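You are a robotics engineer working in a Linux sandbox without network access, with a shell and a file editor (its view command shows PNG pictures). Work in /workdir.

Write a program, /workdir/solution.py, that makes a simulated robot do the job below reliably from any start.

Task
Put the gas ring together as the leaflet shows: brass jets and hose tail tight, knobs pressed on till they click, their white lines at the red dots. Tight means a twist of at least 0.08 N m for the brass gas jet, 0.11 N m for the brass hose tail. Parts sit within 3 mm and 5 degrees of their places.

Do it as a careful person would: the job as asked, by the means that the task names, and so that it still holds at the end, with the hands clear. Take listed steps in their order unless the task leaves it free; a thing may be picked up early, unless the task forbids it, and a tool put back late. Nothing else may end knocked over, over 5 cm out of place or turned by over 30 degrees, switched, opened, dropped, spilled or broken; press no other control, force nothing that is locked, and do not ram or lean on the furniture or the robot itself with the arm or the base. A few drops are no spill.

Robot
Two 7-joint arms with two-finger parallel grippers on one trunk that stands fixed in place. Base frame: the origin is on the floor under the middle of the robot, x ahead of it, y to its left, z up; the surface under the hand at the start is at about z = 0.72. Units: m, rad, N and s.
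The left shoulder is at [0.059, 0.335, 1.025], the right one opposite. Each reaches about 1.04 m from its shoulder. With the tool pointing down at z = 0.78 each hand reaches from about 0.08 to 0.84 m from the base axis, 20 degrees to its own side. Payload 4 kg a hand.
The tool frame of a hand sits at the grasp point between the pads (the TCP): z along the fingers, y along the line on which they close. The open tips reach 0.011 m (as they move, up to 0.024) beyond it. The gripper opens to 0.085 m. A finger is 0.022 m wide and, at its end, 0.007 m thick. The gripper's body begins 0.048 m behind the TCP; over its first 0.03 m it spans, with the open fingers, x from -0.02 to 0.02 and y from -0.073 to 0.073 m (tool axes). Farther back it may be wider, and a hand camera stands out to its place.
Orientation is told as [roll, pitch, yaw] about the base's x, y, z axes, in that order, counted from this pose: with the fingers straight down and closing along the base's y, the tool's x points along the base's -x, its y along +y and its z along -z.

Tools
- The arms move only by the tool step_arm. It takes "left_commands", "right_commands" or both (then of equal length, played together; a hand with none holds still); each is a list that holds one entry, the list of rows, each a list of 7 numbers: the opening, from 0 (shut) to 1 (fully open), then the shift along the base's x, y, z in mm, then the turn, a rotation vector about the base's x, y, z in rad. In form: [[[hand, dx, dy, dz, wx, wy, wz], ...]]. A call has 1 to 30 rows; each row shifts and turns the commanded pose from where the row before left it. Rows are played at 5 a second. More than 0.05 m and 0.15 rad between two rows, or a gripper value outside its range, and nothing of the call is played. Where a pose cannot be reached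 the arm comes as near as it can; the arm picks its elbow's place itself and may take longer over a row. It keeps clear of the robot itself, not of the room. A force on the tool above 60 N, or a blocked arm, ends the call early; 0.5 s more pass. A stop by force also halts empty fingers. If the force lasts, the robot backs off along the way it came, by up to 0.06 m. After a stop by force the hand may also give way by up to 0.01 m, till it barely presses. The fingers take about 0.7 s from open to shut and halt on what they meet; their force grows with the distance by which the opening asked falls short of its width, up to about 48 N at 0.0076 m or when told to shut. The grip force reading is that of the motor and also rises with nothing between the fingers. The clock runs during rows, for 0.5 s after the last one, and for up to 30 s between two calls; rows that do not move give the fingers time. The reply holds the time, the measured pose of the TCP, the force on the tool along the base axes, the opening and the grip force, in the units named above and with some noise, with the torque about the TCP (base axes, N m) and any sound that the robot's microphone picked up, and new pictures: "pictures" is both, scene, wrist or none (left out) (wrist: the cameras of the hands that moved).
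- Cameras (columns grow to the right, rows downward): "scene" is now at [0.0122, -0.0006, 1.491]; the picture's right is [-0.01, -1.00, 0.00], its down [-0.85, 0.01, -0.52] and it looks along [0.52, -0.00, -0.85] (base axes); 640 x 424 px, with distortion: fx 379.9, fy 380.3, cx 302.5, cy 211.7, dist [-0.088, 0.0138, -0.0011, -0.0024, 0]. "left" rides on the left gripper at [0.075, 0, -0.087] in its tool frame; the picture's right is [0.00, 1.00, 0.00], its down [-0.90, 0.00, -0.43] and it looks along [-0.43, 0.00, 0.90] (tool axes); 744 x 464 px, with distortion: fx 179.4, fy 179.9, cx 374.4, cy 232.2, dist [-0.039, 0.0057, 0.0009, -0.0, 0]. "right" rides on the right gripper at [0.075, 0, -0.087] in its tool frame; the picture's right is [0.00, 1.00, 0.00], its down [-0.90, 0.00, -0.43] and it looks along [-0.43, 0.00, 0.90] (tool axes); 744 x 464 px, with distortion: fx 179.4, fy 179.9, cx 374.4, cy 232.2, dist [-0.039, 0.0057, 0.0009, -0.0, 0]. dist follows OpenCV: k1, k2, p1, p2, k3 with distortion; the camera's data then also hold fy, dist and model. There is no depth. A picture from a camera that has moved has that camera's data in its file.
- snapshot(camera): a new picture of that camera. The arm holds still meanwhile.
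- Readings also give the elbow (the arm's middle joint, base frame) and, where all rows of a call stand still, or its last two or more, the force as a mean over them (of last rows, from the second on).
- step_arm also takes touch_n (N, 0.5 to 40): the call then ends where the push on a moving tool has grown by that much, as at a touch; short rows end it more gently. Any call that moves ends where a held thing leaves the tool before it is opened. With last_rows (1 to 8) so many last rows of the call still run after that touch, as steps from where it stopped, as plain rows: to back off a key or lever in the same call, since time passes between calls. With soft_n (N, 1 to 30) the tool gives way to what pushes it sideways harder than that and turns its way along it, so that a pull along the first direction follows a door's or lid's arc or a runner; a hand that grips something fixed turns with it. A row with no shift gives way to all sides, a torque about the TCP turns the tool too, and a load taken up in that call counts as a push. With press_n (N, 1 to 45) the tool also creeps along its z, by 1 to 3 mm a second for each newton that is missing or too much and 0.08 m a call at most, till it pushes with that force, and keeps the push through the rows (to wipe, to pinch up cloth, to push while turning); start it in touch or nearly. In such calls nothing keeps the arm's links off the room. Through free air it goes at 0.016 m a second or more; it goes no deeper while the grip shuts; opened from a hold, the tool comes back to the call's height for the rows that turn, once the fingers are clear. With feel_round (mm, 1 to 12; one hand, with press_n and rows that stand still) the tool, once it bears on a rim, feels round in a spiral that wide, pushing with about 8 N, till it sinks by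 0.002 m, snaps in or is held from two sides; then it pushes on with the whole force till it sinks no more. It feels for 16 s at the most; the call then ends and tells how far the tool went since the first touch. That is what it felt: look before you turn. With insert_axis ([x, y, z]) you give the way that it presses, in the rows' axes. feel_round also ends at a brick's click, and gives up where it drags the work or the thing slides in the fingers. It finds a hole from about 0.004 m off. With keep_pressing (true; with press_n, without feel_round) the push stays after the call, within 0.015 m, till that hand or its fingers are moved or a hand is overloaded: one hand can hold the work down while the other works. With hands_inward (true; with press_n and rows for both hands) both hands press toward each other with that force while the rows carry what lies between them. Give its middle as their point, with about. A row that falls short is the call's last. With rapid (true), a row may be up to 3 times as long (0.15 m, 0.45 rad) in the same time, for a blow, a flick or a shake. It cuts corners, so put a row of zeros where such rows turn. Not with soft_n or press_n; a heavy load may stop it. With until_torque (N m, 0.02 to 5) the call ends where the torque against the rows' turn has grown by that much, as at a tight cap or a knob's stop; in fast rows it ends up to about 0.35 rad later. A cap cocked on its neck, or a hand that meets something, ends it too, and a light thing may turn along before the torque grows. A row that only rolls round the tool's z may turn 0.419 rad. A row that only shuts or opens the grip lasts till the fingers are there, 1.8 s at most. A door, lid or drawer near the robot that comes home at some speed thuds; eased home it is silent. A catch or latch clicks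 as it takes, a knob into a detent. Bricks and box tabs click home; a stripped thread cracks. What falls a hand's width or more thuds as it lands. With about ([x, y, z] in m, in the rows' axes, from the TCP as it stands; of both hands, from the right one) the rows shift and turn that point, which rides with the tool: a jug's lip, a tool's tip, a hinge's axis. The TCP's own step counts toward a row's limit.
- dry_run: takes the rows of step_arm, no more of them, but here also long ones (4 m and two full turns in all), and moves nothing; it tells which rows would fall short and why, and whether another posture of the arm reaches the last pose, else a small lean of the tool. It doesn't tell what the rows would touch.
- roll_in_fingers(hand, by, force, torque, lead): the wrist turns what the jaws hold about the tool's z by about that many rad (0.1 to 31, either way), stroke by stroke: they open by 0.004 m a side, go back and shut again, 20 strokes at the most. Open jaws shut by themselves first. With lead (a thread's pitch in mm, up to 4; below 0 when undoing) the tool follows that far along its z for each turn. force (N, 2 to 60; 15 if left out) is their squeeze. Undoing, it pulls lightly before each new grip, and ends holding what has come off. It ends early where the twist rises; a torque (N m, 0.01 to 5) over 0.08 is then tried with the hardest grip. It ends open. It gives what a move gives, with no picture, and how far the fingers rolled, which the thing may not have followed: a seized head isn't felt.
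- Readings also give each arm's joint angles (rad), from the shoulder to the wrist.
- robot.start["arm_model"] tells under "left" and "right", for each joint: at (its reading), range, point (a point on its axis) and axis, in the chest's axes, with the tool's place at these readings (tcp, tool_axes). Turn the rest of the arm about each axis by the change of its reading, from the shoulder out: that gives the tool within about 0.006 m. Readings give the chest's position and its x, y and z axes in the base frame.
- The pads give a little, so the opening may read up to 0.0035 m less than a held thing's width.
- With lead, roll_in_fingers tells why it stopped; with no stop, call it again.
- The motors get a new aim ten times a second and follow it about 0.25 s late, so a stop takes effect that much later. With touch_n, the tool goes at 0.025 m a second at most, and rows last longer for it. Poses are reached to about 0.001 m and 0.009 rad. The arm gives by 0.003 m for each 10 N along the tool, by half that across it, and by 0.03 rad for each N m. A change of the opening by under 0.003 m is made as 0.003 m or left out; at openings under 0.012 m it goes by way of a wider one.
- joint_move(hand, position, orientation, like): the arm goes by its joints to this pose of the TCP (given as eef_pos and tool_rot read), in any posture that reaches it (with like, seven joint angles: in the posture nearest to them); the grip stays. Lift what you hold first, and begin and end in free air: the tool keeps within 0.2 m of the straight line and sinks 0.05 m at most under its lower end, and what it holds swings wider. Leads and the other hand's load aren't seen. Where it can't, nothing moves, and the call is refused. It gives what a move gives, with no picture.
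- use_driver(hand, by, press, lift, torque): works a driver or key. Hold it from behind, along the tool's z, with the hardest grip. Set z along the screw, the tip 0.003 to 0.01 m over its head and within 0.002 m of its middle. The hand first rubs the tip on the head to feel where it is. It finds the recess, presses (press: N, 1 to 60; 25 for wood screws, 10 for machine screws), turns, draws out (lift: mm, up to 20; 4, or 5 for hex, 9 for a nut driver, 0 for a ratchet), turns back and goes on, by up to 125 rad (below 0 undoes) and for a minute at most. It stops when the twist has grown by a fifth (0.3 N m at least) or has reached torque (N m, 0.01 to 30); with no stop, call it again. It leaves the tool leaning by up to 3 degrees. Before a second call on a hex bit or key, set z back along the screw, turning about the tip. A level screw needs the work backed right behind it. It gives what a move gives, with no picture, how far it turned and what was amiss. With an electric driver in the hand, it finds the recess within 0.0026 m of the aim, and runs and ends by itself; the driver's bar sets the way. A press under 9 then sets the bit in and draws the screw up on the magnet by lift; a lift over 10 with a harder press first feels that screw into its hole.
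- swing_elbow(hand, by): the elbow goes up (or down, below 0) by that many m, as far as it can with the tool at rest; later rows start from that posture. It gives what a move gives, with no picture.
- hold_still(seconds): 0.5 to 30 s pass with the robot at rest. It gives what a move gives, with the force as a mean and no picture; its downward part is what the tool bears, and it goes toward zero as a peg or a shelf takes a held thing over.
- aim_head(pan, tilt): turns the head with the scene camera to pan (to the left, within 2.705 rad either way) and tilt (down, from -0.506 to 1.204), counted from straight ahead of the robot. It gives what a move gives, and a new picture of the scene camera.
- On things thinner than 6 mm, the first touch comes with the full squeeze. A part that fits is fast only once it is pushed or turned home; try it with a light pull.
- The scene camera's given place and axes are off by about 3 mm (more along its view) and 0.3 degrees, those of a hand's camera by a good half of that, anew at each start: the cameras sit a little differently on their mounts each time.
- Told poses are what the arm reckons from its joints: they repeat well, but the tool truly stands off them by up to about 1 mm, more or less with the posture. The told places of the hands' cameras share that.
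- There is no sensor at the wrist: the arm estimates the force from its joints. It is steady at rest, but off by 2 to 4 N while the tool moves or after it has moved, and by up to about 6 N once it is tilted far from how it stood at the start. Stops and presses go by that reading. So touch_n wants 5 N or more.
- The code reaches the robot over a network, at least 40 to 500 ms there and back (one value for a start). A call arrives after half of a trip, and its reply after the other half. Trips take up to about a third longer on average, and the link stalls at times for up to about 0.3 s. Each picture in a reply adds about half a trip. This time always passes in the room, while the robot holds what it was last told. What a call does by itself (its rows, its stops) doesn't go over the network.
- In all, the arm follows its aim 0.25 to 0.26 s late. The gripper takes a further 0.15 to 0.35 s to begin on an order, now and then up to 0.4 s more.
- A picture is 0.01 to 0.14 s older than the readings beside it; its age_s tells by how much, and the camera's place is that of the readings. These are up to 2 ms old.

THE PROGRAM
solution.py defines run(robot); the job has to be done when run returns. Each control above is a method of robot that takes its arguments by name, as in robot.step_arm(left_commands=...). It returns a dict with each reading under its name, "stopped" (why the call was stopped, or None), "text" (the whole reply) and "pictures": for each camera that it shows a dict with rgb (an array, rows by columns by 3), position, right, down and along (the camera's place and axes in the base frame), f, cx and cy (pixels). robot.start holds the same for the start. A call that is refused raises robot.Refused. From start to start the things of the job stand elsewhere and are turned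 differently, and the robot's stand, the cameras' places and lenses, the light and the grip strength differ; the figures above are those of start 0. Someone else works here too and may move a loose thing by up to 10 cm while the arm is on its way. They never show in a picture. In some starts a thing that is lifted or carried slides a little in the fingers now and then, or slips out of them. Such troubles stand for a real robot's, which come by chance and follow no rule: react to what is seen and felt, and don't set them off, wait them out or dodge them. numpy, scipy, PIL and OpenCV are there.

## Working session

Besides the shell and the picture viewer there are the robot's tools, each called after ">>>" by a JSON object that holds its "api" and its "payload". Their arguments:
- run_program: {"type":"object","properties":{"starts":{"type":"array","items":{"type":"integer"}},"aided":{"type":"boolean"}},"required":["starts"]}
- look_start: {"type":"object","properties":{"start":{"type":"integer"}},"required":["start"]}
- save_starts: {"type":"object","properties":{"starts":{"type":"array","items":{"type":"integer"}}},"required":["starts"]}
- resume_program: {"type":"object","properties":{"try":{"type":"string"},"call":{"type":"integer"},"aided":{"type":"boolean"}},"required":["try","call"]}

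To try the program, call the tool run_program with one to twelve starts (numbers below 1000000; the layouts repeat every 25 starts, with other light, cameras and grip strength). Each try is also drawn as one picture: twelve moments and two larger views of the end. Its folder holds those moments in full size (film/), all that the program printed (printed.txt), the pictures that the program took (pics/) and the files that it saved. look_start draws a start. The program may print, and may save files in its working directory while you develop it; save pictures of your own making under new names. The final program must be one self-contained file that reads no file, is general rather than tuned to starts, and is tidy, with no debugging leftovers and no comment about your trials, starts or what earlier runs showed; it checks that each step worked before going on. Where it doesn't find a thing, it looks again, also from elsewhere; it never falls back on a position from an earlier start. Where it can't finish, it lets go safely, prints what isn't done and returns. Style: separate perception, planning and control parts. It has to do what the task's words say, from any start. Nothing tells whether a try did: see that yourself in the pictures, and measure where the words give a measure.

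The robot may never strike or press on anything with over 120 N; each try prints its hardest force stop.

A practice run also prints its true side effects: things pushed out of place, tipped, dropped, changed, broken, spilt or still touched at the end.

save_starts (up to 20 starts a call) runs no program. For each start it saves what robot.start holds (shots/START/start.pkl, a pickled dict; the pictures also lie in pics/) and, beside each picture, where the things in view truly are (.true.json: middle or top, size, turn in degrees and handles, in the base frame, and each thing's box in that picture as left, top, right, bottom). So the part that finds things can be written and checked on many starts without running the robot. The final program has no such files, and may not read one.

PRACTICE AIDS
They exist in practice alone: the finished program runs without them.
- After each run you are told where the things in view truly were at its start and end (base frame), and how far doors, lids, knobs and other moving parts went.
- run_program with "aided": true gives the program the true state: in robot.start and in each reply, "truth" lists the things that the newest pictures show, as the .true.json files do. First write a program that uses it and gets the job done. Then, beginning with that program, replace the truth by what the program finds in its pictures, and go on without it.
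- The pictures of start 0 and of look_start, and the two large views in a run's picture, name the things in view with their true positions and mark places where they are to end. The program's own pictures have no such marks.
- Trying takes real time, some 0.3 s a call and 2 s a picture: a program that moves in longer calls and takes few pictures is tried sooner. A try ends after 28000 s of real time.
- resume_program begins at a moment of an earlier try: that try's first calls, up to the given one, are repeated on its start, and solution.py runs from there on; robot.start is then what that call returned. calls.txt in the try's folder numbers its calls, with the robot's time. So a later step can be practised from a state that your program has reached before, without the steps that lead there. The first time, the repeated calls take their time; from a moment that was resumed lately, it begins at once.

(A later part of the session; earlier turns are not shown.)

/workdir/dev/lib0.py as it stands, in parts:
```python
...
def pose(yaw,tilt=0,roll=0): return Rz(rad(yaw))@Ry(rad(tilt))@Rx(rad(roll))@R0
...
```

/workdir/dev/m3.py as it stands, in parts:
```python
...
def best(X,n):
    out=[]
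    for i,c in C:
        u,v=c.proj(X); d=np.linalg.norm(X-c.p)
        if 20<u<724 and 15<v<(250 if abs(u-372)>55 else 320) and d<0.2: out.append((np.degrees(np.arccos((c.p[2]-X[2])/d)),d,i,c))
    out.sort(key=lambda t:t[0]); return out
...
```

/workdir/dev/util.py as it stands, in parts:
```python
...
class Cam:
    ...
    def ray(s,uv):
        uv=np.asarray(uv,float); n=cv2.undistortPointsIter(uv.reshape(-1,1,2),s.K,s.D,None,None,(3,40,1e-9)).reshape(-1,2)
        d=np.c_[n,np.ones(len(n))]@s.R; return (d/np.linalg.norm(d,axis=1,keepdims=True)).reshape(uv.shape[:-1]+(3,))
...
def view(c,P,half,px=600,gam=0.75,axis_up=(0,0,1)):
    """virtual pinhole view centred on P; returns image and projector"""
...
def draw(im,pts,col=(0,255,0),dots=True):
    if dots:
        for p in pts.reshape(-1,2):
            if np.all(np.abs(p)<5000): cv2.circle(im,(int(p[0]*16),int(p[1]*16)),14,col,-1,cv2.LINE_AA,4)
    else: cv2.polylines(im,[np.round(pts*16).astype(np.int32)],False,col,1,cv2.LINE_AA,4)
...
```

View /workdir/dev/v/a.png

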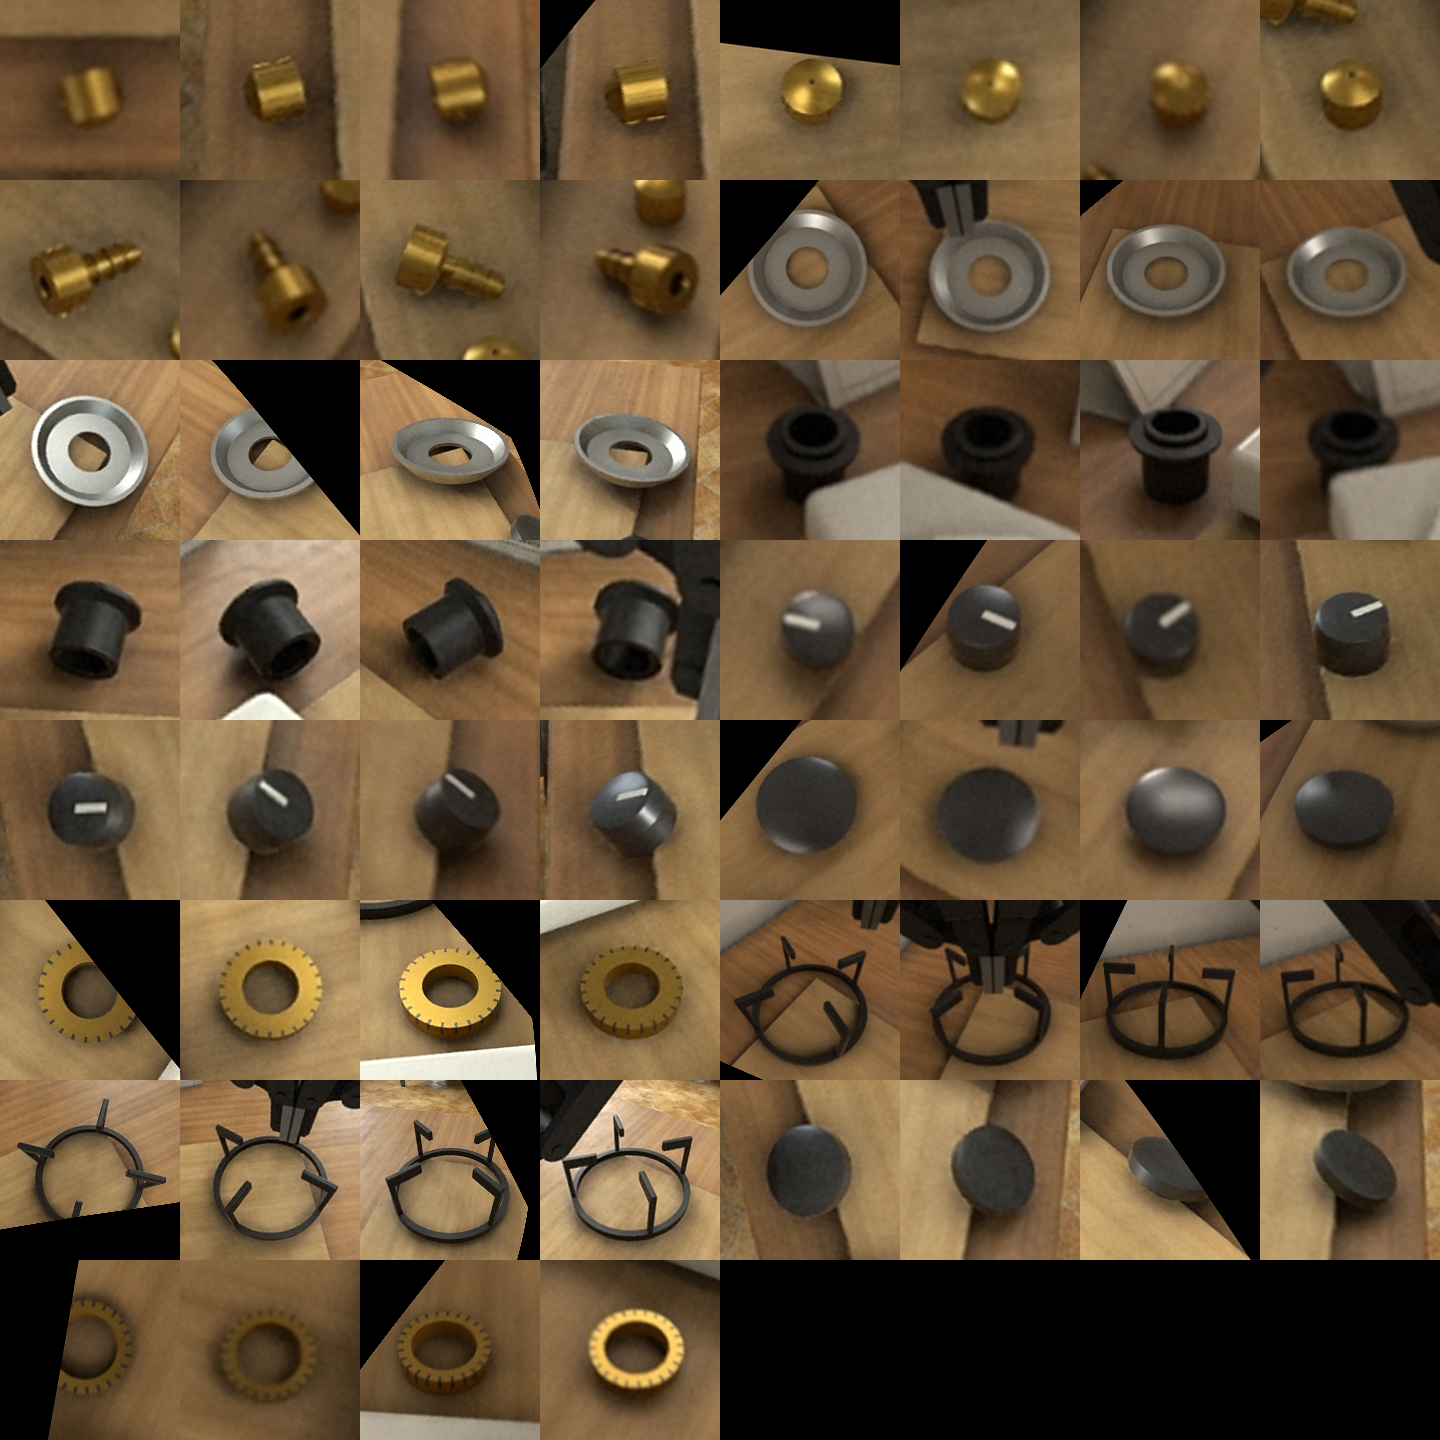

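```bash
cd /workdir && cat > dev/src/a_model.py <<'EOF'
"""Puts the two-burner table gas ring together in the order of its leaflet.

Model       shapes of the parts, the stove and the gripper; the bench as a height map
Perception  camera calibration, finding the stove and the parts, fitting their outlines
Planning    arm kinematics, grasps, regrasps, viewpoints and free paths
Control     moving, gripping, lowering, pressing and screwing with one arm
Job         the steps of the leaflet, each one checked before the next

Units are m, rad and N unless a name or a comment says mm.
"""
import itertools
from dataclasses import dataclass

import cv2
import numpy as np
from scipy import ndimage
from scipy.optimize import least_squares
from scipy.spatial.transform import Rotation

# ======================================================================================
# Model
# ======================================================================================

MM = 0.001
X, Y, Z = np.eye(3)
SIDES = {"left": 1, "right": -1}
TOOL_DOWN = np.diag([-1.0, 1.0, -1.0])


def unit(v):
    return v / np.maximum(np.linalg.norm(v, axis=-1, keepdims=True), 1e-12)


def turn(vector):
    """Rotation matrix of a rotation vector."""
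    return cv2.Rodrigues(np.asarray(vector, float))[0]


def turn_of(matrix):
    """Rotation vector of a rotation matrix."""
    return Rotation.from_matrix(matrix).as_rotvec()


def angle_between(a, b):
    return np.arctan2(np.linalg.norm(np.cross(a, b)), a @ b)


def swing(a, b):
    """Rotation vector of the shortest turn from direction a to direction b."""
    axis = np.cross(a, b)
    if np.linalg.norm(axis) < 1e-9:
        axis = np.cross(a, X if abs(a[0]) < 0.9 else Y)
    return unit(axis) * angle_between(a, b)


def heading(angle):
    return np.array([np.cos(angle), np.sin(angle), 0.0])


def wrap(angle, period=2 * np.pi):
    return (angle + period / 2) % period - period / 2


def box_points(low, high, step):
    """Points on the faces of a box."""
    axes = [np.linspace(a, b, int(np.ceil((b - a) / step)) + 1) for a, b in zip(low, high)]
    grid = np.stack(np.meshgrid(*axes), -1).reshape(-1, 3)
    return grid[(np.isclose(grid, low) | np.isclose(grid, high)).any(1)]


@dataclass(frozen=True, eq=False)
class Pose:
    """A place p and axes R (as columns)."""
    p: np.ndarray
    R: np.ndarray

    def __matmul__(self, other):
        return Pose(self.p + self.R @ other.p, self.R @ other.R)

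    @property
    def z(self):
        return self.R[:, 2]

    @property
    def yaw(self):
        return np.arctan2(self.R[1, 0] - self.R[0, 1], self.R[0, 0] + self.R[1, 1])

    @property
    def tilt(self):
        return angle_between(self.z, Z)

    def inverse(self):
        return Pose(-self.R.T @ self.p, self.R.T)

    def world(self, points):
        return points @ self.R.T + self.p

    def local(self, points):
        return (points - self.p) @ self.R

    def shifted(self, shift):
        return Pose(self.p + shift, self.R)

    def turned(self, vector, about):
        R = turn(vector)
        return Pose(about + R @ (self.p - about), R @ self.R)


def upright(p, yaw=0.0):
    return Pose(np.asarray(p, float), turn(Z * yaw))


class Shape:
    """A turned part: its half section as (radius, height) corners in mm, counter-clockwise.

    Bars (r0, r1, z0, z1, half thickness, in mm) stand four times round the axis, the
    first along +x. The shape keeps a cloud of surface points and the samples of all
    its edges, each with its direction and the normals of the two faces that meet there.
    """
    CELL = 0.25 * MM

    def __init__(self, name, material, section, bars=(), repeat=None):
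        self.name, self.material, self.repeat = name, material, repeat
        self.section = np.array(section) * MM
        self.bars = np.array(bars).reshape(-1, 5) * MM
        self.radius = self.section[:, 0].max()
        self.height = max(self.section[:, 1].max(), self.bars[:, 3].max(initial=0))
        self.middle = Z * self.height / 2
        self.size = np.hypot(self.radius, self.height / 2)
        self._solid = np.zeros((int(self.height / self.CELL) + 3, int(self.radius / self.CELL) + 3), np.uint8)
        cv2.fillPoly(self._solid, [np.round(self.section / self.CELL + (0, 1)).astype(np.int32)], 1)
        self._edges, cloud = [], []
        self._add_turned_faces(cloud)
        for bar, quarter in itertools.product(self.bars, range(4)):
            self._add_bar(bar, turn(Z * quarter * np.pi / 2), cloud)
        self.cloud = np.concatenate(cloud)
        self.edge, self.along, self.normal_a, self.normal_b = map(np.concatenate, zip(*self._edges))
        self.sharp = (self.normal_a * self.normal_b).sum(1) < np.cos(np.radians(35))

    def _add_turned_faces(self, cloud):
        step = np.clip(self.radius / 7, 1.6 * MM, 5 * MM)
        corners, following = self.section, np.roll(self.section, -1, 0)
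        ways = unit(following - corners)
        normals = ways[:, ::-1] * (1, -1)

        def spun(rz, angles):
            return np.stack([rz[0] * np.cos(angles), rz[0] * np.sin(angles), np.full(len(angles), rz[1])], 1)

        def circle(radius, spacing):
            return np.linspace(0, 2 * np.pi, max(6, int(2 * np.pi * radius / spacing)), endpoint=False)

        facets = np.radians(np.arange(0, 360, 6))
        for k, (a, b) in enumerate(zip(corners, following)):
            if a[0] > MM:
                angles = circle(a[0], step)
                self._edges.append((spun(a, angles), spun((1, 0), angles + np.pi / 2),
                                    spun(normals[k - 1], angles), spun(normals[k], angles)))
            length = np.linalg.norm(b - a)
            count = int(round(length / step)) if abs(normals[k][0]) > 0.3 and min(a[0], b[0]) > MM else 0
            for share in (np.arange(count) + 0.5) / max(count, 1):
                self._edges.append((spun(a + share * (b - a), facets), spun(ways[k], facets),
                                    spun(normals[k], facets - facets[1] / 2), spun(normals[k], facets + facets[1] / 2)))
            for point in np.linspace(a, b, int(length / (1.2 * MM)) + 2):
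                cloud.append(spun(point, circle(point[0], 1.2 * MM)))

    def _add_bar(self, bar, R, cloud):
        low, high = np.array([bar[0], -bar[4], bar[2]]), np.array([bar[1], bar[4], bar[3]])
        cloud.append(box_points(low, high, 1.2 * MM) @ R.T)
        for i, sj, sk in itertools.product(range(3), (-1, 1), (-1, 1)):
            way, a, b = np.eye(3)[i], sj * np.eye(3)[i - 1], sk * np.eye(3)[i - 2]
            count = max(1, int(round((high - low)[i] / (5 * MM))))
            shares = ((np.arange(count) + 0.5) / count - 0.5)[:, None]
            points = (low + high) / 2 + (high - low) * (shares * way + (a + b) / 2)
            self._edges.append(tuple(np.broadcast_to(v, points.shape) @ R.T for v in (points, way, a, b)))

    def contains(self, points):
        x, y, z = np.abs(points[..., 0]), np.abs(points[..., 1]), points[..., 2]
        row = np.clip(z / self.CELL + 1.5, 0, self._solid.shape[0] - 1).astype(int)
        column = np.minimum(np.hypot(x, y) / self.CELL + 0.5, self._solid.shape[1] - 1).astype(int)
        inside = self._solid[row, column] > 0
        for r0, r1, z0, z1, half in self.bars:
            out = np.maximum(x, y)
            inside |= (np.minimum(x, y) < half) & (out > r0) & (out < r1) & (z > z0) & (z < z1)
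        return inside


JET = Shape("gas jet", "brass", [(3.2, 0), (9.5, 0), (9.5, 14), (0, 18), (0, 8), (3.2, 8)])
TAIL = Shape("hose tail", "brass", [(4.2, 0), (10.75, 0), (10.75, 13), (5, 16.5), (5, 33), (3.8, 36), (0, 36),
                                    (0, 8), (4.2, 8)])
KNOB = Shape("knob", "dark", [(3.7, 0), (16.5, 0), (16.5, 17), (9, 19.3), (0, 20), (0, 9), (3.7, 9)],
             repeat=2 * np.pi)
DISH = Shape("drip ring", "steel", [(19.5, 0), (38.5, 0), (50, 12), (50, 15), (46.5, 15), (36.5, 4), (19.5, 4)])
THROAT = Shape("burner throat", "dark", [(11.5, 0), (16.5, 0), (16.5, 30), (23, 30), (23, 33), (15.5, 33),
                                         (15.5, 38), (11.5, 38)])
LARGE_CROWN = Shape("large flame crown", "brass", [(16, 0), (30, 0), (30, 12), (16, 12)])
SMALL_CROWN = Shape("small flame crown", "brass", [(16, 0), (23.5, 0), (23.5, 12), (16, 12)])
LARGE_CAP = Shape("large burner cap", "dark", [(0, 0), (15.5, 0), (15.5, 6), (29, 6), (29, 12), (17, 14), (0, 15)])
SMALL_CAP = Shape("small burner cap", "dark", [(0, 0), (15.5, 0), (15.5, 6), (22.5, 6), (22.5, 12), (13, 14), (0, 15)])
SUPPORT = Shape("pan support", "dark", [(66.5, 0), (72, 0), (72, 10), (66.5, 10)],
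                bars=[(66.5, 72, 10, 56, 3), (34, 72, 56, 66, 3)], repeat=np.pi / 2)
INVENTORY = {JET: 2, TAIL: 1, KNOB: 2, DISH: 2, THROAT: 2, LARGE_CROWN: 1, SMALL_CROWN: 1,
             LARGE_CAP: 1, SMALL_CAP: 1, SUPPORT: 2}
EOF
cat > dev/p1.py <<'EOF'
# prototype of the fitter
exec(open('dev/src/a_model.py').read())
import sys,pickle,time; sys.path.insert(0,'dev')
import util
np.set_printoptions(precision=2,suppress=True,linewidth=200)
MOUNT=np.array([.075,0,-.087])
def tip_reach(w): return 0.011 + np.sqrt(0.0575**2 - (0.037 - (0.085 - w) / 2) ** 2) - 0.044
def hand_pieces(w):
    g,t=w/2,tip_reach(w); out=[]
    for s in (-1,1):
        for half,poly in ((.011,[(g,t),(g+.007,t),(g+.013,t-.006),(g+.013,t-.04),(g,t-.04)]),
                          (.02,[(g,t-.038),(g+.013,t-.036),(.022,-.085),(.004,-.085)]),
                          (.014,[(g+.01,t-.036),(g+.029,t-.038),(.062+.26*g,-.062),(.062+.26*g,-.1),(.02,-.1)])):
            out.append(np.array([(x,s*y,z) for x in (-half,half) for y,z in poly]))
    out.append(np.array([(x,y,z) for x in(-1,1) for x,y,z in [(x*.016,y,-.048) for y in(-.02,.02)]+[(x*.03,y,-.072) for y in (-.04,.04)]]))
    return out
class View:
    def __init__(s,pic,read,side):
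        s.rgb=pic['rgb']; s.side=side
        s.K=np.array([[pic['f'],0,pic['cx']],[0,pic['fy'],pic['cy']],[0,0,1.]]); s.D=np.array(pic['dist'],float)
        u,_,vt=np.linalg.svd(np.array([pic['right'],pic['down'],pic['along']]).T); s.told=u@vt
        if side=='scene': s.tool=None; s.pose=Pose(np.array(pic['position']),s.told)
        else:
            s.tool=Pose(np.array(read[side+'_eef_pos']),Rotation.from_euler('xyz',read[side+'_tool_rot']).as_matrix()@TOOL_DOWN); s.opening=read[side+'_opening']
            s.mount(np.zeros(6))
        lg=np.log(cv2.GaussianBlur(s.rgb.astype(np.float32),(0,0),0.7)+10)
        s.colour=np.dstack([lg@np.float32([.3,.5,.2]),1.5*(lg@np.float32([.5,.5,-1])),1.5*(lg@np.float32([1,-1,0]))])
    def mount(s,x): s.pose=Pose(s.tool.world(MOUNT+x[:3]),s.told@turn(x[3:]))
    def mask(s):
        m=np.zeros(s.rgb.shape[:2],np.uint8)
        if s.tool is not None:
            for q in hand_pieces(min(s.opening,.085)):
                q=np.concatenate([q+(q2-q)*f for q2 in q for f in (0,.25,.5)]); uv=s.project(s.tool.world(q)); cv2.fillConvexPoly(m,cv2.convexHull(np.round(uv).astype(np.int32)),1)
            m=cv2.dilate(m,np.ones((7,7),np.uint8))
        m[[0,1,-2,-1]]=1; m[:,[0,1,-2,-1]]=1; s.blind=m
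    def project(s,P):
        q=s.pose.local(P); z=np.maximum(q[...,2],np.hypot(q[...,0],q[...,1])/3+1e-6); x=q[...,0]/z; y=q[...,1]/z
        r2=x*x+y*y; k1,k2,p1,p2,k3=s.D; f=1+r2*(k1+r2*(k2+k3*r2))
        return np.stack([s.K[0,0]*(x*f+2*p1*x*y+p2*(r2+2*x*x))+s.K[0,2], s.K[1,1]*(y*f+p1*(r2+2*y*y)+2*p2*x*y)+s.K[1,2]],-1)
    def sees(s,P):
        uv=np.round(s.project(P)).astype(int); h,w=s.blind.shape
        return s.blind[np.clip(uv[...,1],0,h-1),np.clip(uv[...,0],0,w-1)]==0
    def sample(s,P,im=None):
        uv=s.project(P).astype(np.float32); return cv2.remap(s.colour if im is None else im,uv[...,0],uv[...,1],cv2.INTER_LINEAR,borderMode=cv2.BORDER_REPLICATE)
    def cam(s):
        c=util.Cam.__new__(util.Cam); c.p=s.pose.p; c.R=s.pose.R.T; c.K=s.K; c.D=s.D; c.rgb=s.rgb; return c
def dot(v,P):
    uv=v.project(P)
    if not(14<uv[0]<728 and 14<uv[1]<448): return None
    rr=int(np.ceil(179*0.008/np.linalg.norm(P-v.pose.p)))+4
    x,y=np.round(uv).astype(int); w=v.rgb[y-rr:y+rr+1,x-rr:x+rr+1].astype(float)
    red=w[...,0]-(w[...,1]+w[...,2])/2; red=red-np.median(red)
    if red.max()<30 or np.median(w)<90: return None
    m=np.clip(red-0.25*red.max(),0,None); yy,xx=np.mgrid[-rr:rr+1,-rr:rr+1]
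    return np.array([x+(m*xx).sum()/m.sum(),y+(m*yy).sum()/m.sum()])
def load(path):
    L=pickle.load(open(path,'rb')); V=[]; T={}
    for e in L:
        for t in e['truth']:
            if 'size' in t: T[(t['name'],tuple(t['centre']))]=t
        v=View(e['pic'],e['read'],e['hand']); v.tag=e['tag']; V.append(v)
    y0=[t['centre'][1] for t in T.values() if 'table gas' in t['name']][0]; D=np.array([[.618,y0+.0745,.772],[.618,y0-.0225,.772]])
    for h in SIDES:
        obs=[(v,k,dot(v,D[k])) for v in V if v.side==h and v.tag=='cal' for k in (0,1)]; obs=[o for o in obs if o[2] is not None]
        def f(x):
            for v,_,_ in obs: v.mount(x[:6]*1e-3)
            return np.r_[np.ravel([(v.project(D[k]+x[6+3*k:9+3*k]*1e-3)-uv)/.2 for v,k,uv in obs]),x[:3]/1.2,x[3:6]/2]
        o=least_squares(f,np.zeros(12),loss='soft_l1')
        for v in V:
            if v.side==h: v.mount(o.x[:6]*1e-3)
    for v in V: v.mask()
    return V,[t for t in T.values() if 'table' not in t['name'] and 'board' not in t['name']],y0
def shape_of(t): return [s for s in INVENTORY if s.name in t['name']][0]
def outline(shape,pose,view):
    eye=pose.local(view.pose.p); ray=eye-shape.edge
    a=(shape.normal_a*ray).sum(1)>0; b=(shape.normal_b*ray).sum(1)>0
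    k=np.flatnonzero((a!=b)|(a&b&shape.sharp)); ray=unit(ray[k]); P=shape.edge[k]; rim=(a!=b)[k]
    out=unit(shape.normal_a[k]+shape.normal_b[k]); n=unit(np.cross(shape.along[k],ray)); n*=np.sign((n*out).sum(1))[:,None]
    s=np.arange(1*MM,2*shape.size,min(2.5*MM,shape.size/12))[None,:,None]; Q=(P+0.5*MM*out)[:,None]
    free=~shape.contains(Q+s*ray[:,None]).any(1); outer=rim&~shape.contains(Q-s*ray[:,None]).any(1)
    P=pose.world(P); free&=view.sees(P)
    return P[free],n[free]@pose.R.T,outer[free]
def fit(shape,pose,views,basis=np.eye(6),spans=(6,3,1.5,1),inner=0.4):
    T=np.linspace(-1,1,25)
    for span in spans:
        rows=[]
        for v in views:
            P,n,outer=outline(shape,pose,v)
            if len(P)<4: continue
            px=np.linalg.norm(P-v.pose.p,axis=1)/v.K[0,0]; half=np.maximum(1.6*span*MM,3*px)
            c=v.sample(P[:,None]+(half[:,None]*T)[...,None]*n[:,None]); G=np.linalg.norm(c[:,2:]-c[:,:-2],axis=2)/(half*2*(T[1]-T[0])/px)[:,None]
            rows.append((P,n,np.where(outer,1,inner),px,half[:,None]*T[1:-1],G))
        if not rows: return pose,0
        P,n,w,px,t,G=map(np.concatenate,zip(*rows)); mid=pose.world(shape.middle)
        J=np.c_[n,np.cross(P-mid,n)/shape.size]@basis
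        E=(G/G.max(1,keepdims=True).clip(1e-6))**4*(G/(G+.06))
        x=np.zeros(basis.shape[1])
        for sg in (1,.8,.6,.5):
            sig=np.maximum(span*MM*sg,0.7*px); W=E*np.exp(-.5*((t-(J@x)[:,None])/sig[:,None])**2); m=W.sum(1)+1e-9
            d=(W*t).sum(1)/m; ww=w*W.max(1)/(px/MM)**2; A=J.T@(J*ww[:,None])
            x=np.linalg.solve(A+np.eye(len(x))*(0.003*ww.sum()+1e-9),J.T@(ww*d))
        x=basis@x; pose=pose.turned(x[3:]/shape.size,mid).shifted(x[:3])
    score=W.max(1)[w==1].mean()
    return pose,score
def pick_views(shape,pose,V,n=6):
    c=pose.world(shape.cloud[::len(shape.cloud)//30]); sc=[v.sees(c).mean()**2/np.linalg.norm(v.pose.p-pose.p) for v in V]
    return [V[k] for k in np.argsort(sc)[::-1][:n] if sc[k]>0]
def overlay(shape,pose,v,px=240,pad=.008):
    im,pr=util.view(v.cam(),pose.world(shape.middle),shape.size+pad,px,gam=.8); P,n,outer=outline(shape,pose,v)
    util.draw(im,pr(P[outer]),(0,255,0)); util.draw(im,pr(P[~outer]),(255,0,255)); return im
def truth_pose(t,V):
    sh=shape_of(t); best=None
    for az in (np.radians(np.arange(0,360,30)) if t['tilt'] else [0]):
        R=turn(heading(az)*np.radians(t['tilt']))@turn(Z*np.radians(t['yaw']+(45 if sh is SUPPORT else 180))); p=Pose(np.array(t['centre'])-R@sh.middle,R)
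        vs=pick_views(sh,p,V); q,s=fit(sh,p,vs)
        if best is None or s>best[1]: best=(q,s,vs)
    return best
if __name__=='__main__':
    for st in sys.argv[1:]:
        V,T,y0=load(f'runs/011_start{st}/log.pkl'); V=[v for v in V if v.tag.startswith('survey') or v.tag=='cal']; ims=[]
        for t in sorted(T,key=lambda t:t['name']):
            sh=shape_of(t); t0=time.time(); q,s,vs=truth_pose(t,V)
            print(st,f"{sh.name:18s}",(q.world(sh.middle)-t['centre'])*1000,'tilt %.1f/%s'%(np.degrees(q.tilt),t['tilt']),'score %.2f'%s,'%.2fs'%(time.time()-t0))
            ims+=[overlay(sh,q,v) for v in (vs[0],vs[3])]
        util.grid(ims,6,'dev/v/a.png')
EOF
python dev/p1.py 0 4 19 17
```

```text
0 gas jet            [0.76 0.69 0.77] tilt 2.9/0 score 0.62 0.02s
0 gas jet            [ 0.66  0.84 -0.01] tilt 3.8/0 score 0.72 0.02s
0 hose tail          [0.16 1.09 0.32] tilt 79.2/78 score 0.66 0.33s
0 drip ring          [ 0.76  0.06 -0.66] tilt 0.1/0 score 0.69 0.04s
0 drip ring          [0.6  0.22 2.07] tilt 0.8/0 score 0.62 0.04s
0 burner throat      [ 0.93 -0.12 -1.88] tilt 4.2/0 score 0.59 0.03s
0 burner throat      [ 0.91 -0.13  0.7 ] tilt 1.1/0 score 0.62 0.03s
0 knob               [-0.11  1.09 -1.77] tilt 6.9/0 score 0.41 0.02s
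0 knob               [ 0.71 -0.37 -0.23] tilt 8.5/0 score 0.55 0.02sTraceback (most recent call last):
  File "/workdir/dev/p1.py", line 122, in <module>
    sh=shape_of(t); t0=time.time(); q,s,vs=truth_pose(t,V)
  File "/workdir/dev/p1.py", line 73, in shape_of
    def shape_of(t): return [s for s in INVENTORY if s.name in t['name']][0]
                            ~~~~~~~~~~~~~~~~~~~~~~~~~~~~~~~~~~~~~~~~~~~~~^^^
IndexError: list index out of range
```

View /workdir/dev/v/a.png

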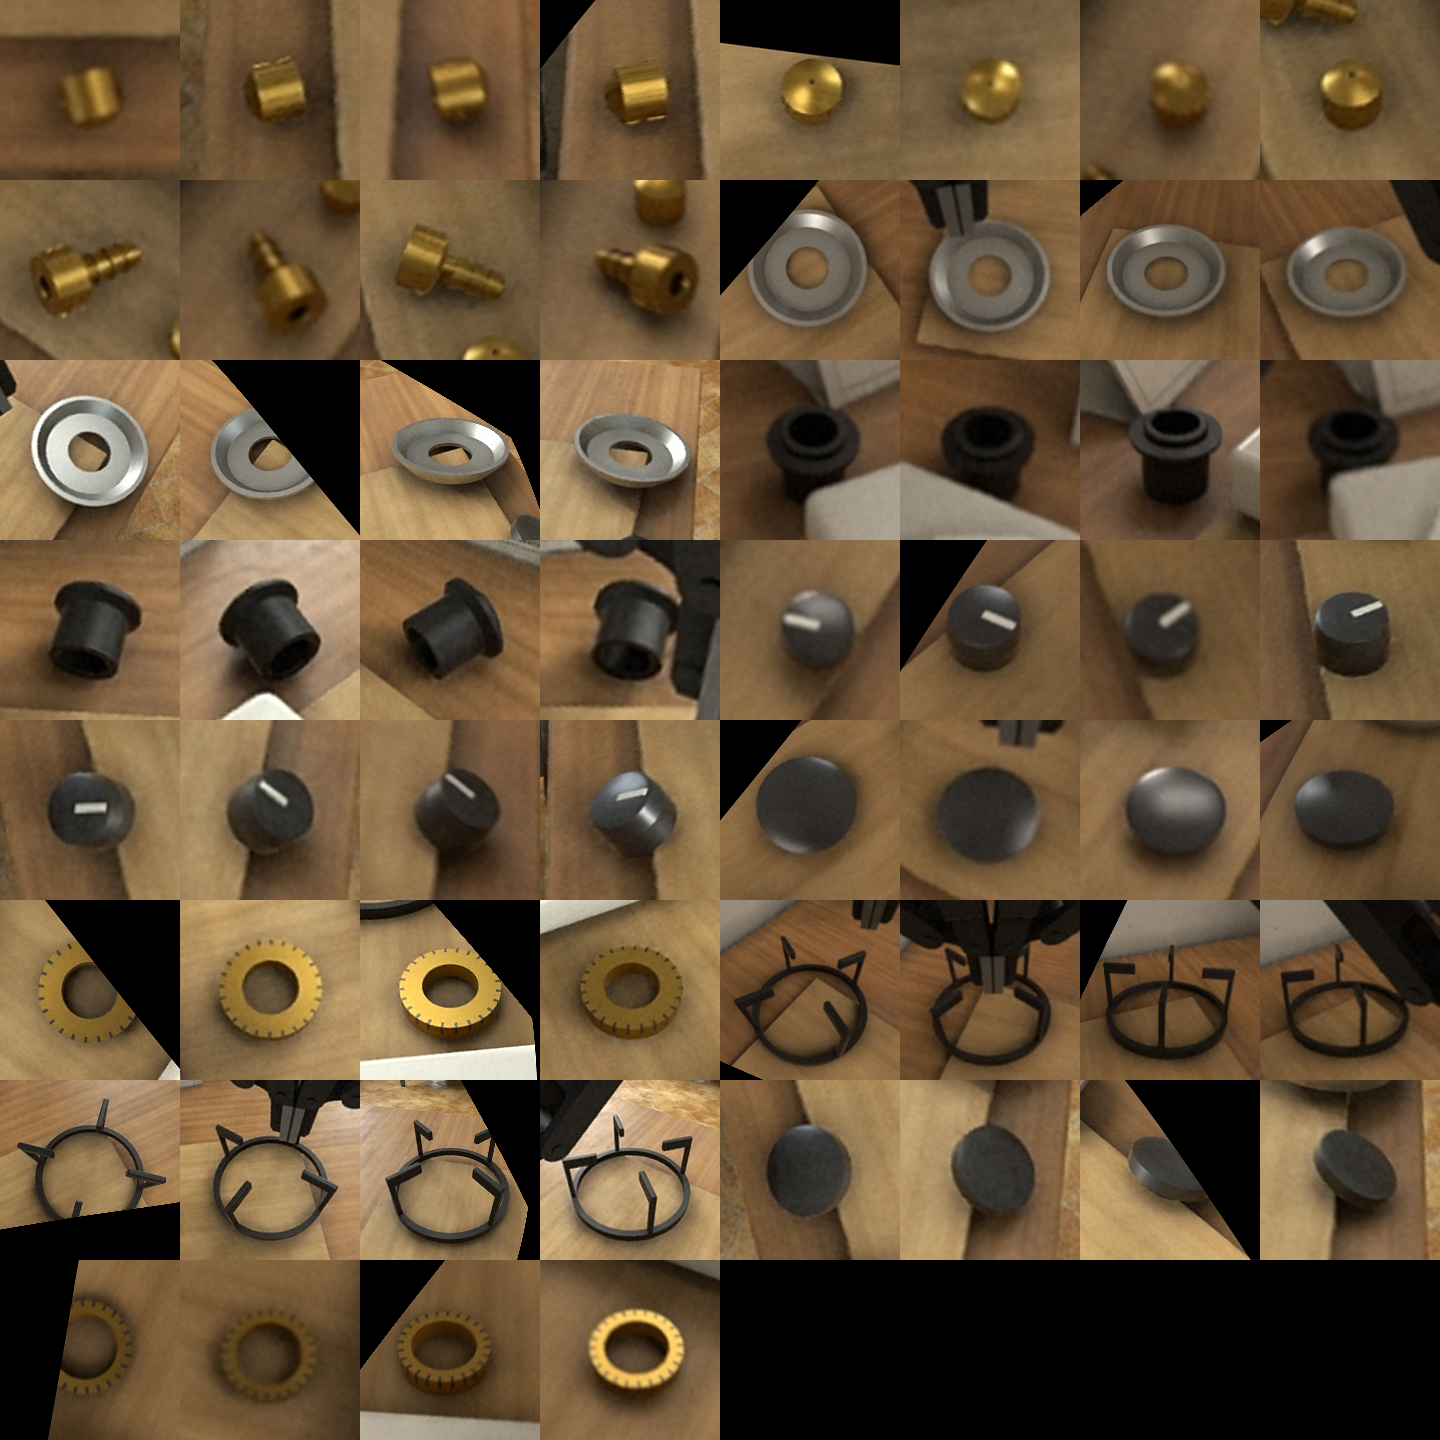

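```bash
cd /workdir && python - <<'EOF'
import re
s=open('dev/p1.py').read()
s=s.replace("return V,[t for t in T.values() if 'table' not in t['name'] and 'board' not in t['name']],y0","return V,[t for t in T.values() if any(s.name in t['name'] for s in INVENTORY)],y0")
open('dev/p1.py','w').write(s)
import pickle
for st in (0,4,17,19):
    T={}
    for e in pickle.load(open(f'runs/011_start{st}/log.pkl','rb')):
        for t in e['truth']: T[t['name']]=t
    print([ (n,t['centre'],t.get('size'),t.get('yaw'),t.get('tilt')) for n,t in T.items() if not any(k in n for k in ('burner','brass','crown','knob','support','table gas','board','shirt'))])
EOF
python dev/p1.py 0 4 19 17
```

```text
[('gas ring leaflet', [1.034, 0.111, 0.853], [0.42, 0.193, 0.265], -94.0, 0)]
[]
[]
[]
0 gas jet            [0.76 0.69 0.77] tilt 2.9/0 score 0.62 0.02s
0 gas jet            [ 0.66  0.84 -0.01] tilt 3.8/0 score 0.72 0.02s
0 hose tail          [0.16 1.09 0.32] tilt 79.2/78 score 0.66 0.36s
0 drip ring          [ 0.76  0.06 -0.66] tilt 0.1/0 score 0.69 0.05s
0 drip ring          [0.6  0.22 2.07] tilt 0.8/0 score 0.62 0.05s
0 burner throat      [ 0.93 -0.12 -1.88] tilt 4.2/0 score 0.59 0.04s
0 burner throat      [ 0.91 -0.13  0.7 ] tilt 1.1/0 score 0.62 0.03s
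0 knob               [-0.11  1.09 -1.77] tilt 6.9/0 score 0.41 0.02s
0 knob               [ 0.71 -0.37 -0.23] tilt 8.5/0 score 0.55 0.03s
0 large burner cap   [0.04 0.44 0.75] tilt 5.6/0 score 0.67 0.02s
0 large flame crown  [0.6  0.83 0.18] tilt 0.6/0 score 0.58 0.02s
0 pan support        [ 1.16  0.54 -2.78] tilt 0.3/0 score 0.55 0.12s
0 pan support        [0.67 0.15 0.28] tilt 7.9/8 score 0.59 1.42s
0 small burner cap   [0.71 0.74 4.46] tilt 9.7/0 score 0.69 0.02s
0 small flame crown  [ 1.    0.03 -1.79] tilt 1.7/0 score 0.51 0.02s
4 gas jet            [ 0.59  0.12 -0.11] tilt 3.1/0 score 0.68 0.02s
4 gas jet            [ 0.35  0.14 -0.98] tilt 3.2/0 score 0.62 0.02s
4 hose tail          [ 0.52 -0.06 -0.5 ] tilt 101.5/105 score 0.57 0.33s
4 drip ring          [ 0.42  0.57 -0.38] tilt 0.5/0 score 0.69 0.04s
4 drip ring          [ 0.26 -0.48  1.89] tilt 0.8/0 score 0.69 0.04s
4 burner throat      [ 1.05  1.04 -2.89] tilt 3.0/0 score 0.57 0.03s
4 burner throat      [ 0.92 -0.15 -0.98] tilt 2.0/0 score 0.58 0.03s
4 knob               [ 0.7   0.42 -1.63] tilt 33.3/27 score 0.49 0.21s
4 knob               [ 0.16 -1.21 -1.54] tilt 8.5/0 score 0.53 0.02s
4 large burner cap   [ 0.4   0.93 -1.46] tilt 2.6/0 score 0.62 0.02s
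4 large flame crown  [ 0.4  -0.38  0.09] tilt 0.5/0 score 0.60 0.02s
4 pan support        [ 1.36  1.38 -2.67] tilt 0.4/0 score 0.57 0.08s
4 pan support        [ 0.55 -0.49 -0.66] tilt 7.8/8 score 0.58 1.26s
4 small burner cap   [-0.62 -0.5   0.69] tilt 25.9/26 score 0.67 0.23s
4 small flame crown  [ 0.83  0.95 -1.69] tilt 0.8/0 score 0.58 0.02s
19 gas jet            [-0.97  0.1  -1.06] tilt 7.9/0 score 0.55 0.02s
19 gas jet            [-1.93 -0.79  1.21] tilt 178.1/180 score 0.55 0.26s
19 hose tail          [-1.87 -0.76  0.48] tilt 100.9/105 score 0.53 0.34s
19 drip ring          [-0.13  0.06  0.81] tilt 0.3/0 score 0.75 0.04s
19 drip ring          [-1.92  0.53  4.21] tilt 0.9/0 score 0.62 0.04s
19 burner throat      [ 0.36  0.39 -1.59] tilt 2.8/0 score 0.62 0.03s
19 burner throat      [-1.82  0.51 -1.74] tilt 5.7/0 score 0.53 0.03s
19 knob               [-0.83  1.68 -2.62] tilt 8.1/0 score 0.41 0.02s
19 knob               [-1.7  -1.18  1.23] tilt 6.5/0 score 0.55 0.02s
19 large burner cap   [ 0.08  0.38 -0.03] tilt 26.3/26 score 0.70 0.21s
19 large flame crown  [-2.45  0.2   1.36] tilt 1.6/0 score 0.58 0.02s
19 pan support        [ 0.28  0.85 -1.24] tilt 0.2/0 score 0.67 0.10s
19 pan support        [-1.93  0.23  0.13] tilt 0.6/0 score 0.48 0.10s
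19 small burner cap   [-1.77  0.49  7.41] tilt 10.3/0 score 0.64 0.02s
19 small flame crown  [ 0.27  0.46 -0.35] tilt 2.1/0 score 0.58 0.03s
17 gas jet            [ 0.43  1.76 -3.24] tilt 67.5/90 score 0.60 0.27s
17 gas jet            [ 0.5   0.48 -0.9 ] tilt 4.8/0 score 0.74 0.14s
17 hose tail          [ 0.79  0.95 -0.34] tilt 103.9/106 score 0.65 0.62s
17 drip ring          [0.29 0.07 0.61] tilt 0.3/0 score 0.74 0.05s
17 drip ring          [ 0.13 -0.24 -1.37] tilt 12.8/13 score 0.65 0.53s
17 burner throat      [ 0.02  0.1  -1.11] tilt 2.9/0 score 0.55 0.03s
17 burner throat      [ 0.74 -1.1  -1.55] tilt 78.7/80 score 0.66 0.39s
17 knob               [ 0.51  1.13 -1.32] tilt 5.8/0 score 0.47 0.02s
17 knob               [-0.18 -0.44 -2.37] tilt 32.5/32 score 0.51 0.24s
17 large burner cap   [0.11 0.05 0.49] tilt 1.3/0 score 0.60 0.02s
17 large flame crown  [ 0.7  -0.18 -1.48] tilt 1.1/0 score 0.61 0.02s
17 pan support        [ 0.94  0.87 -1.71] tilt 6.5/6 score 0.67 1.26s
17 pan support        [ 0.39  0.06 -1.83] tilt 0.3/0 score 0.56 0.11s
17 small burner cap   [-1.09  0.07 -0.64] tilt 33.1/32 score 0.64 0.25s
17 small flame crown  [ 0.49 -0.19  0.32] tilt 1.1/0 score 0.60 0.03s
```

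View /workdir/dev/v/a.png

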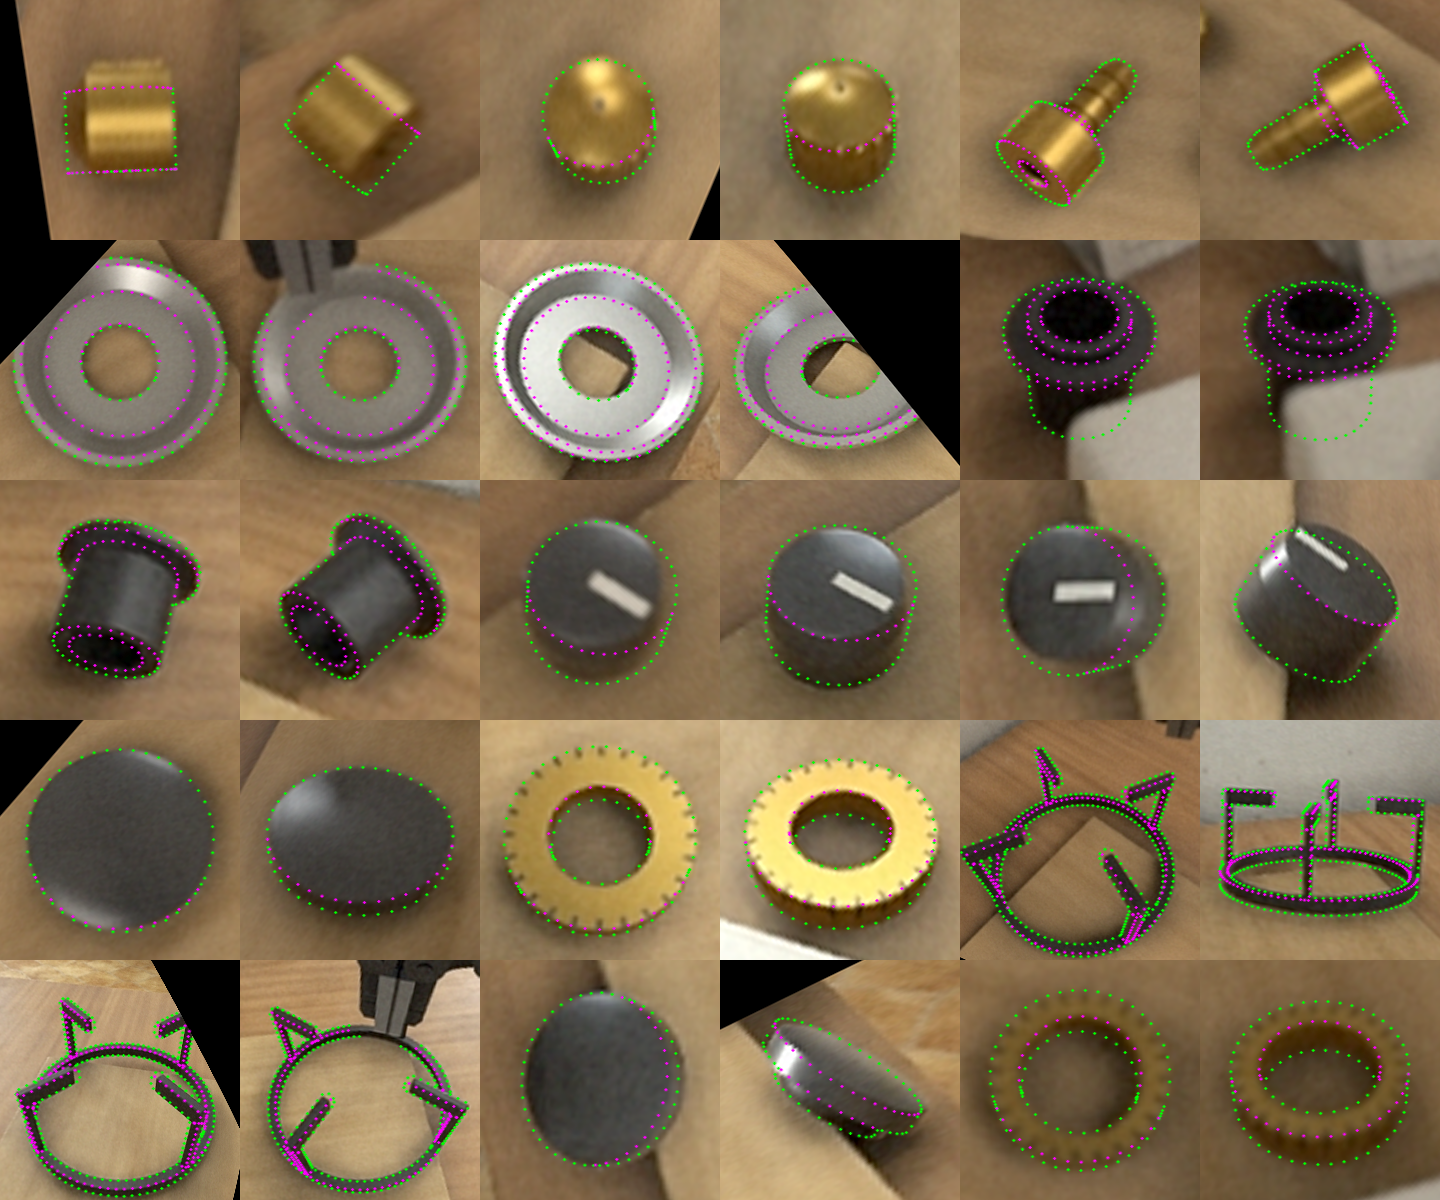

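```bash
cd /workdir && python - <<'EOF'
s=open('dev/p1.py').read()
s=s.replace("""        lg=np.log(cv2.GaussianBlur(s.rgb.astype(np.float32),(0,0),0.7)+10)
        s.colour=np.dstack([lg@np.float32([.3,.5,.2]),1.5*(lg@np.float32([.5,.5,-1])),1.5*(lg@np.float32([1,-1,0]))])""","""        s.colour=cv2.GaussianBlur(s.rgb.astype(np.float32),(0,0),0.7)+10""")
s=s.replace("G=np.linalg.norm(c[:,2:]-c[:,:-2],axis=2)","c=(c/c.mean(1,keepdims=True))@MIX; G=np.linalg.norm(c[:,2:]-c[:,:-2],axis=2)")
s=s.replace("MOUNT=np","MIX=np.float32([[.3,.5,.2],[.9,.9,-1.8],[1.5,-1.5,0]]).T\nMOUNT=np")
open('dev/p1.py','w').write(s)
EOF
cat > dev/p2.py <<'EOF'
# close views of run 008 (told camera): overlays
import sys; sys.path.insert(0,'dev')
from p1 import *
import glob,json
def load8(run='008_start2'):
    V=[]
    for f in sorted(glob.glob(f'runs/{run}/pics/*_left.png')):
        pic=json.load(open(f[:-4]+'.json')); pic['rgb']=cv2.imread(f)[:,:,::-1].copy(); v=View(pic,None,'scene')
        Rm=np.array([[0,1,0],[-.902,0,-.431],[-.431,0,.902]]).T; u,_,vt=np.linalg.svd(v.told@Rm.T); R=u@vt
        v.tool=Pose(v.pose.p-R@MOUNT,R); v.opening=.085; v.mount(np.zeros(6)); v.mask(); V.append(v)
    D=np.array([[.618,.1175,.772],[.618,.0205,.772]])
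    obs=[(v,k,dot(v,D[k])) for v in V for k in (0,1) if v.sees(D[k]) and np.linalg.norm(v.pose.p-D[k])<.25]; obs=[o for o in obs if o[2] is not None]
    def f(x):
        for v,_,_ in obs: v.mount(x[:6]*1e-3)
        return np.r_[np.ravel([(v.project(D[k]+x[6+3*k:9+3*k]*1e-3)-uv)/.2 for v,k,uv in obs]),x[:3]/1.2,x[3:6]/2]
    o=least_squares(f,np.zeros(12),loss='cauchy'); print(len(obs),o.x,np.median(np.abs(o.fun))*.2)
    for v in V: v.mount(o.x[:6]*1e-3)
    return V
P8=[(KNOB,(.530,-.159,.73)),(JET,(.539,-.112,.73)),(TAIL,(.543,.043,.73)),(DISH,(.568,.418,.73)),(THROAT,(.791,.281,.73)),(SMALL_CROWN,(.675,.283,.73)),(LARGE_CAP,(.576,.289,.73)),(SUPPORT,(.748,.427,.73)),(KNOB,(.618,.0915,.776)),(JET,(.717,.140,.786))]
if __name__=='__main__':
    V=load8(); ims=[]
    for sh,p in P8[2:]:
        p=upright(p,np.radians(109)); vs=pick_views(sh,p,V,8); q,s=fit(sh,p,vs,np.eye(6)[:,[0,1,2,5]]); print(sh.name,(q.p-p.p)*1000,s,[round(np.linalg.norm(v.pose.p-p.p),2) for v in vs])
        vs=sorted(vs,key=lambda v:unit(v.pose.p-p.p)[2]); ims+=[overlay(sh,q,v,370,.003) for v in (vs[0],vs[3])]
    util.grid(ims,4,'dev/v/a.png')
EOF
python dev/p2.py
```

```text
22 [ 0.48 -0.33  0.01 -2.12 -0.18 -1.2   1.25 -0.95 -0.25  1.33 -1.01 -0.05] 0.11253828429212831
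hose tail [ 1.32 -0.99 -1.32] 0.692931156255607 [np.float64(0.16), np.float64(0.17), np.float64(0.18), np.float64(0.21), np.float64(0.21), np.float64(0.23), np.float64(0.23), np.float64(0.24)]
drip ring [ 2.18 -0.15 -0.48] 0.38444876872024325 [np.float64(0.15), np.float64(0.16), np.float64(0.19), np.float64(0.19), np.float64(0.19), np.float64(0.18), np.float64(0.19), np.float64(0.15)]
burner throat [ 1.24 -0.66 -0.89] 0.7386303778607392 [np.float64(0.19), np.float64(0.19), np.float64(0.19), np.float64(0.23), np.float64(0.19), np.float64(0.26), np.float64(0.26), np.float64(0.25)]
small flame crown [ 1.34 -0.51 -0.32] 0.5681292162637854 [np.float64(0.14), np.float64(0.16), np.float64(0.16), np.float64(0.16), np.float64(0.17), np.float64(0.18), np.float64(0.18), np.float64(0.18)]
large burner cap [ 1.23 -0.42  0.51] 0.6313437301757855 [np.float64(0.14), np.float64(0.14), np.float64(0.16), np.float64(0.16), np.float64(0.17), np.float64(0.2), np.float64(0.16), np.float64(0.21)]
pan support [ 1.33 -0.29 -1.14] 0.694693969642802 [np.float64(0.2), np.float64(0.21), np.float64(0.33), np.float64(0.23), np.float64(0.37), np.float64(0.25), np.float64(0.23), np.float64(0.28)]
knob [ 1.6  -0.88 -2.05] 0.3746535079165387 [np.float64(0.15), np.float64(0.15), np.float64(0.16), np.float64(0.16), np.float64(0.17), np.float64(0.18), np.float64(0.2), np.float64(0.24)]
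gas jet [ 1.39 -0.8  -0.87] 0.7309791822153808 [np.float64(0.16), np.float64(0.16), np.float64(0.17), np.float64(0.17), np.float64(0.19), np.float64(0.19), np.float64(0.16), np.float64(0.17)]
```

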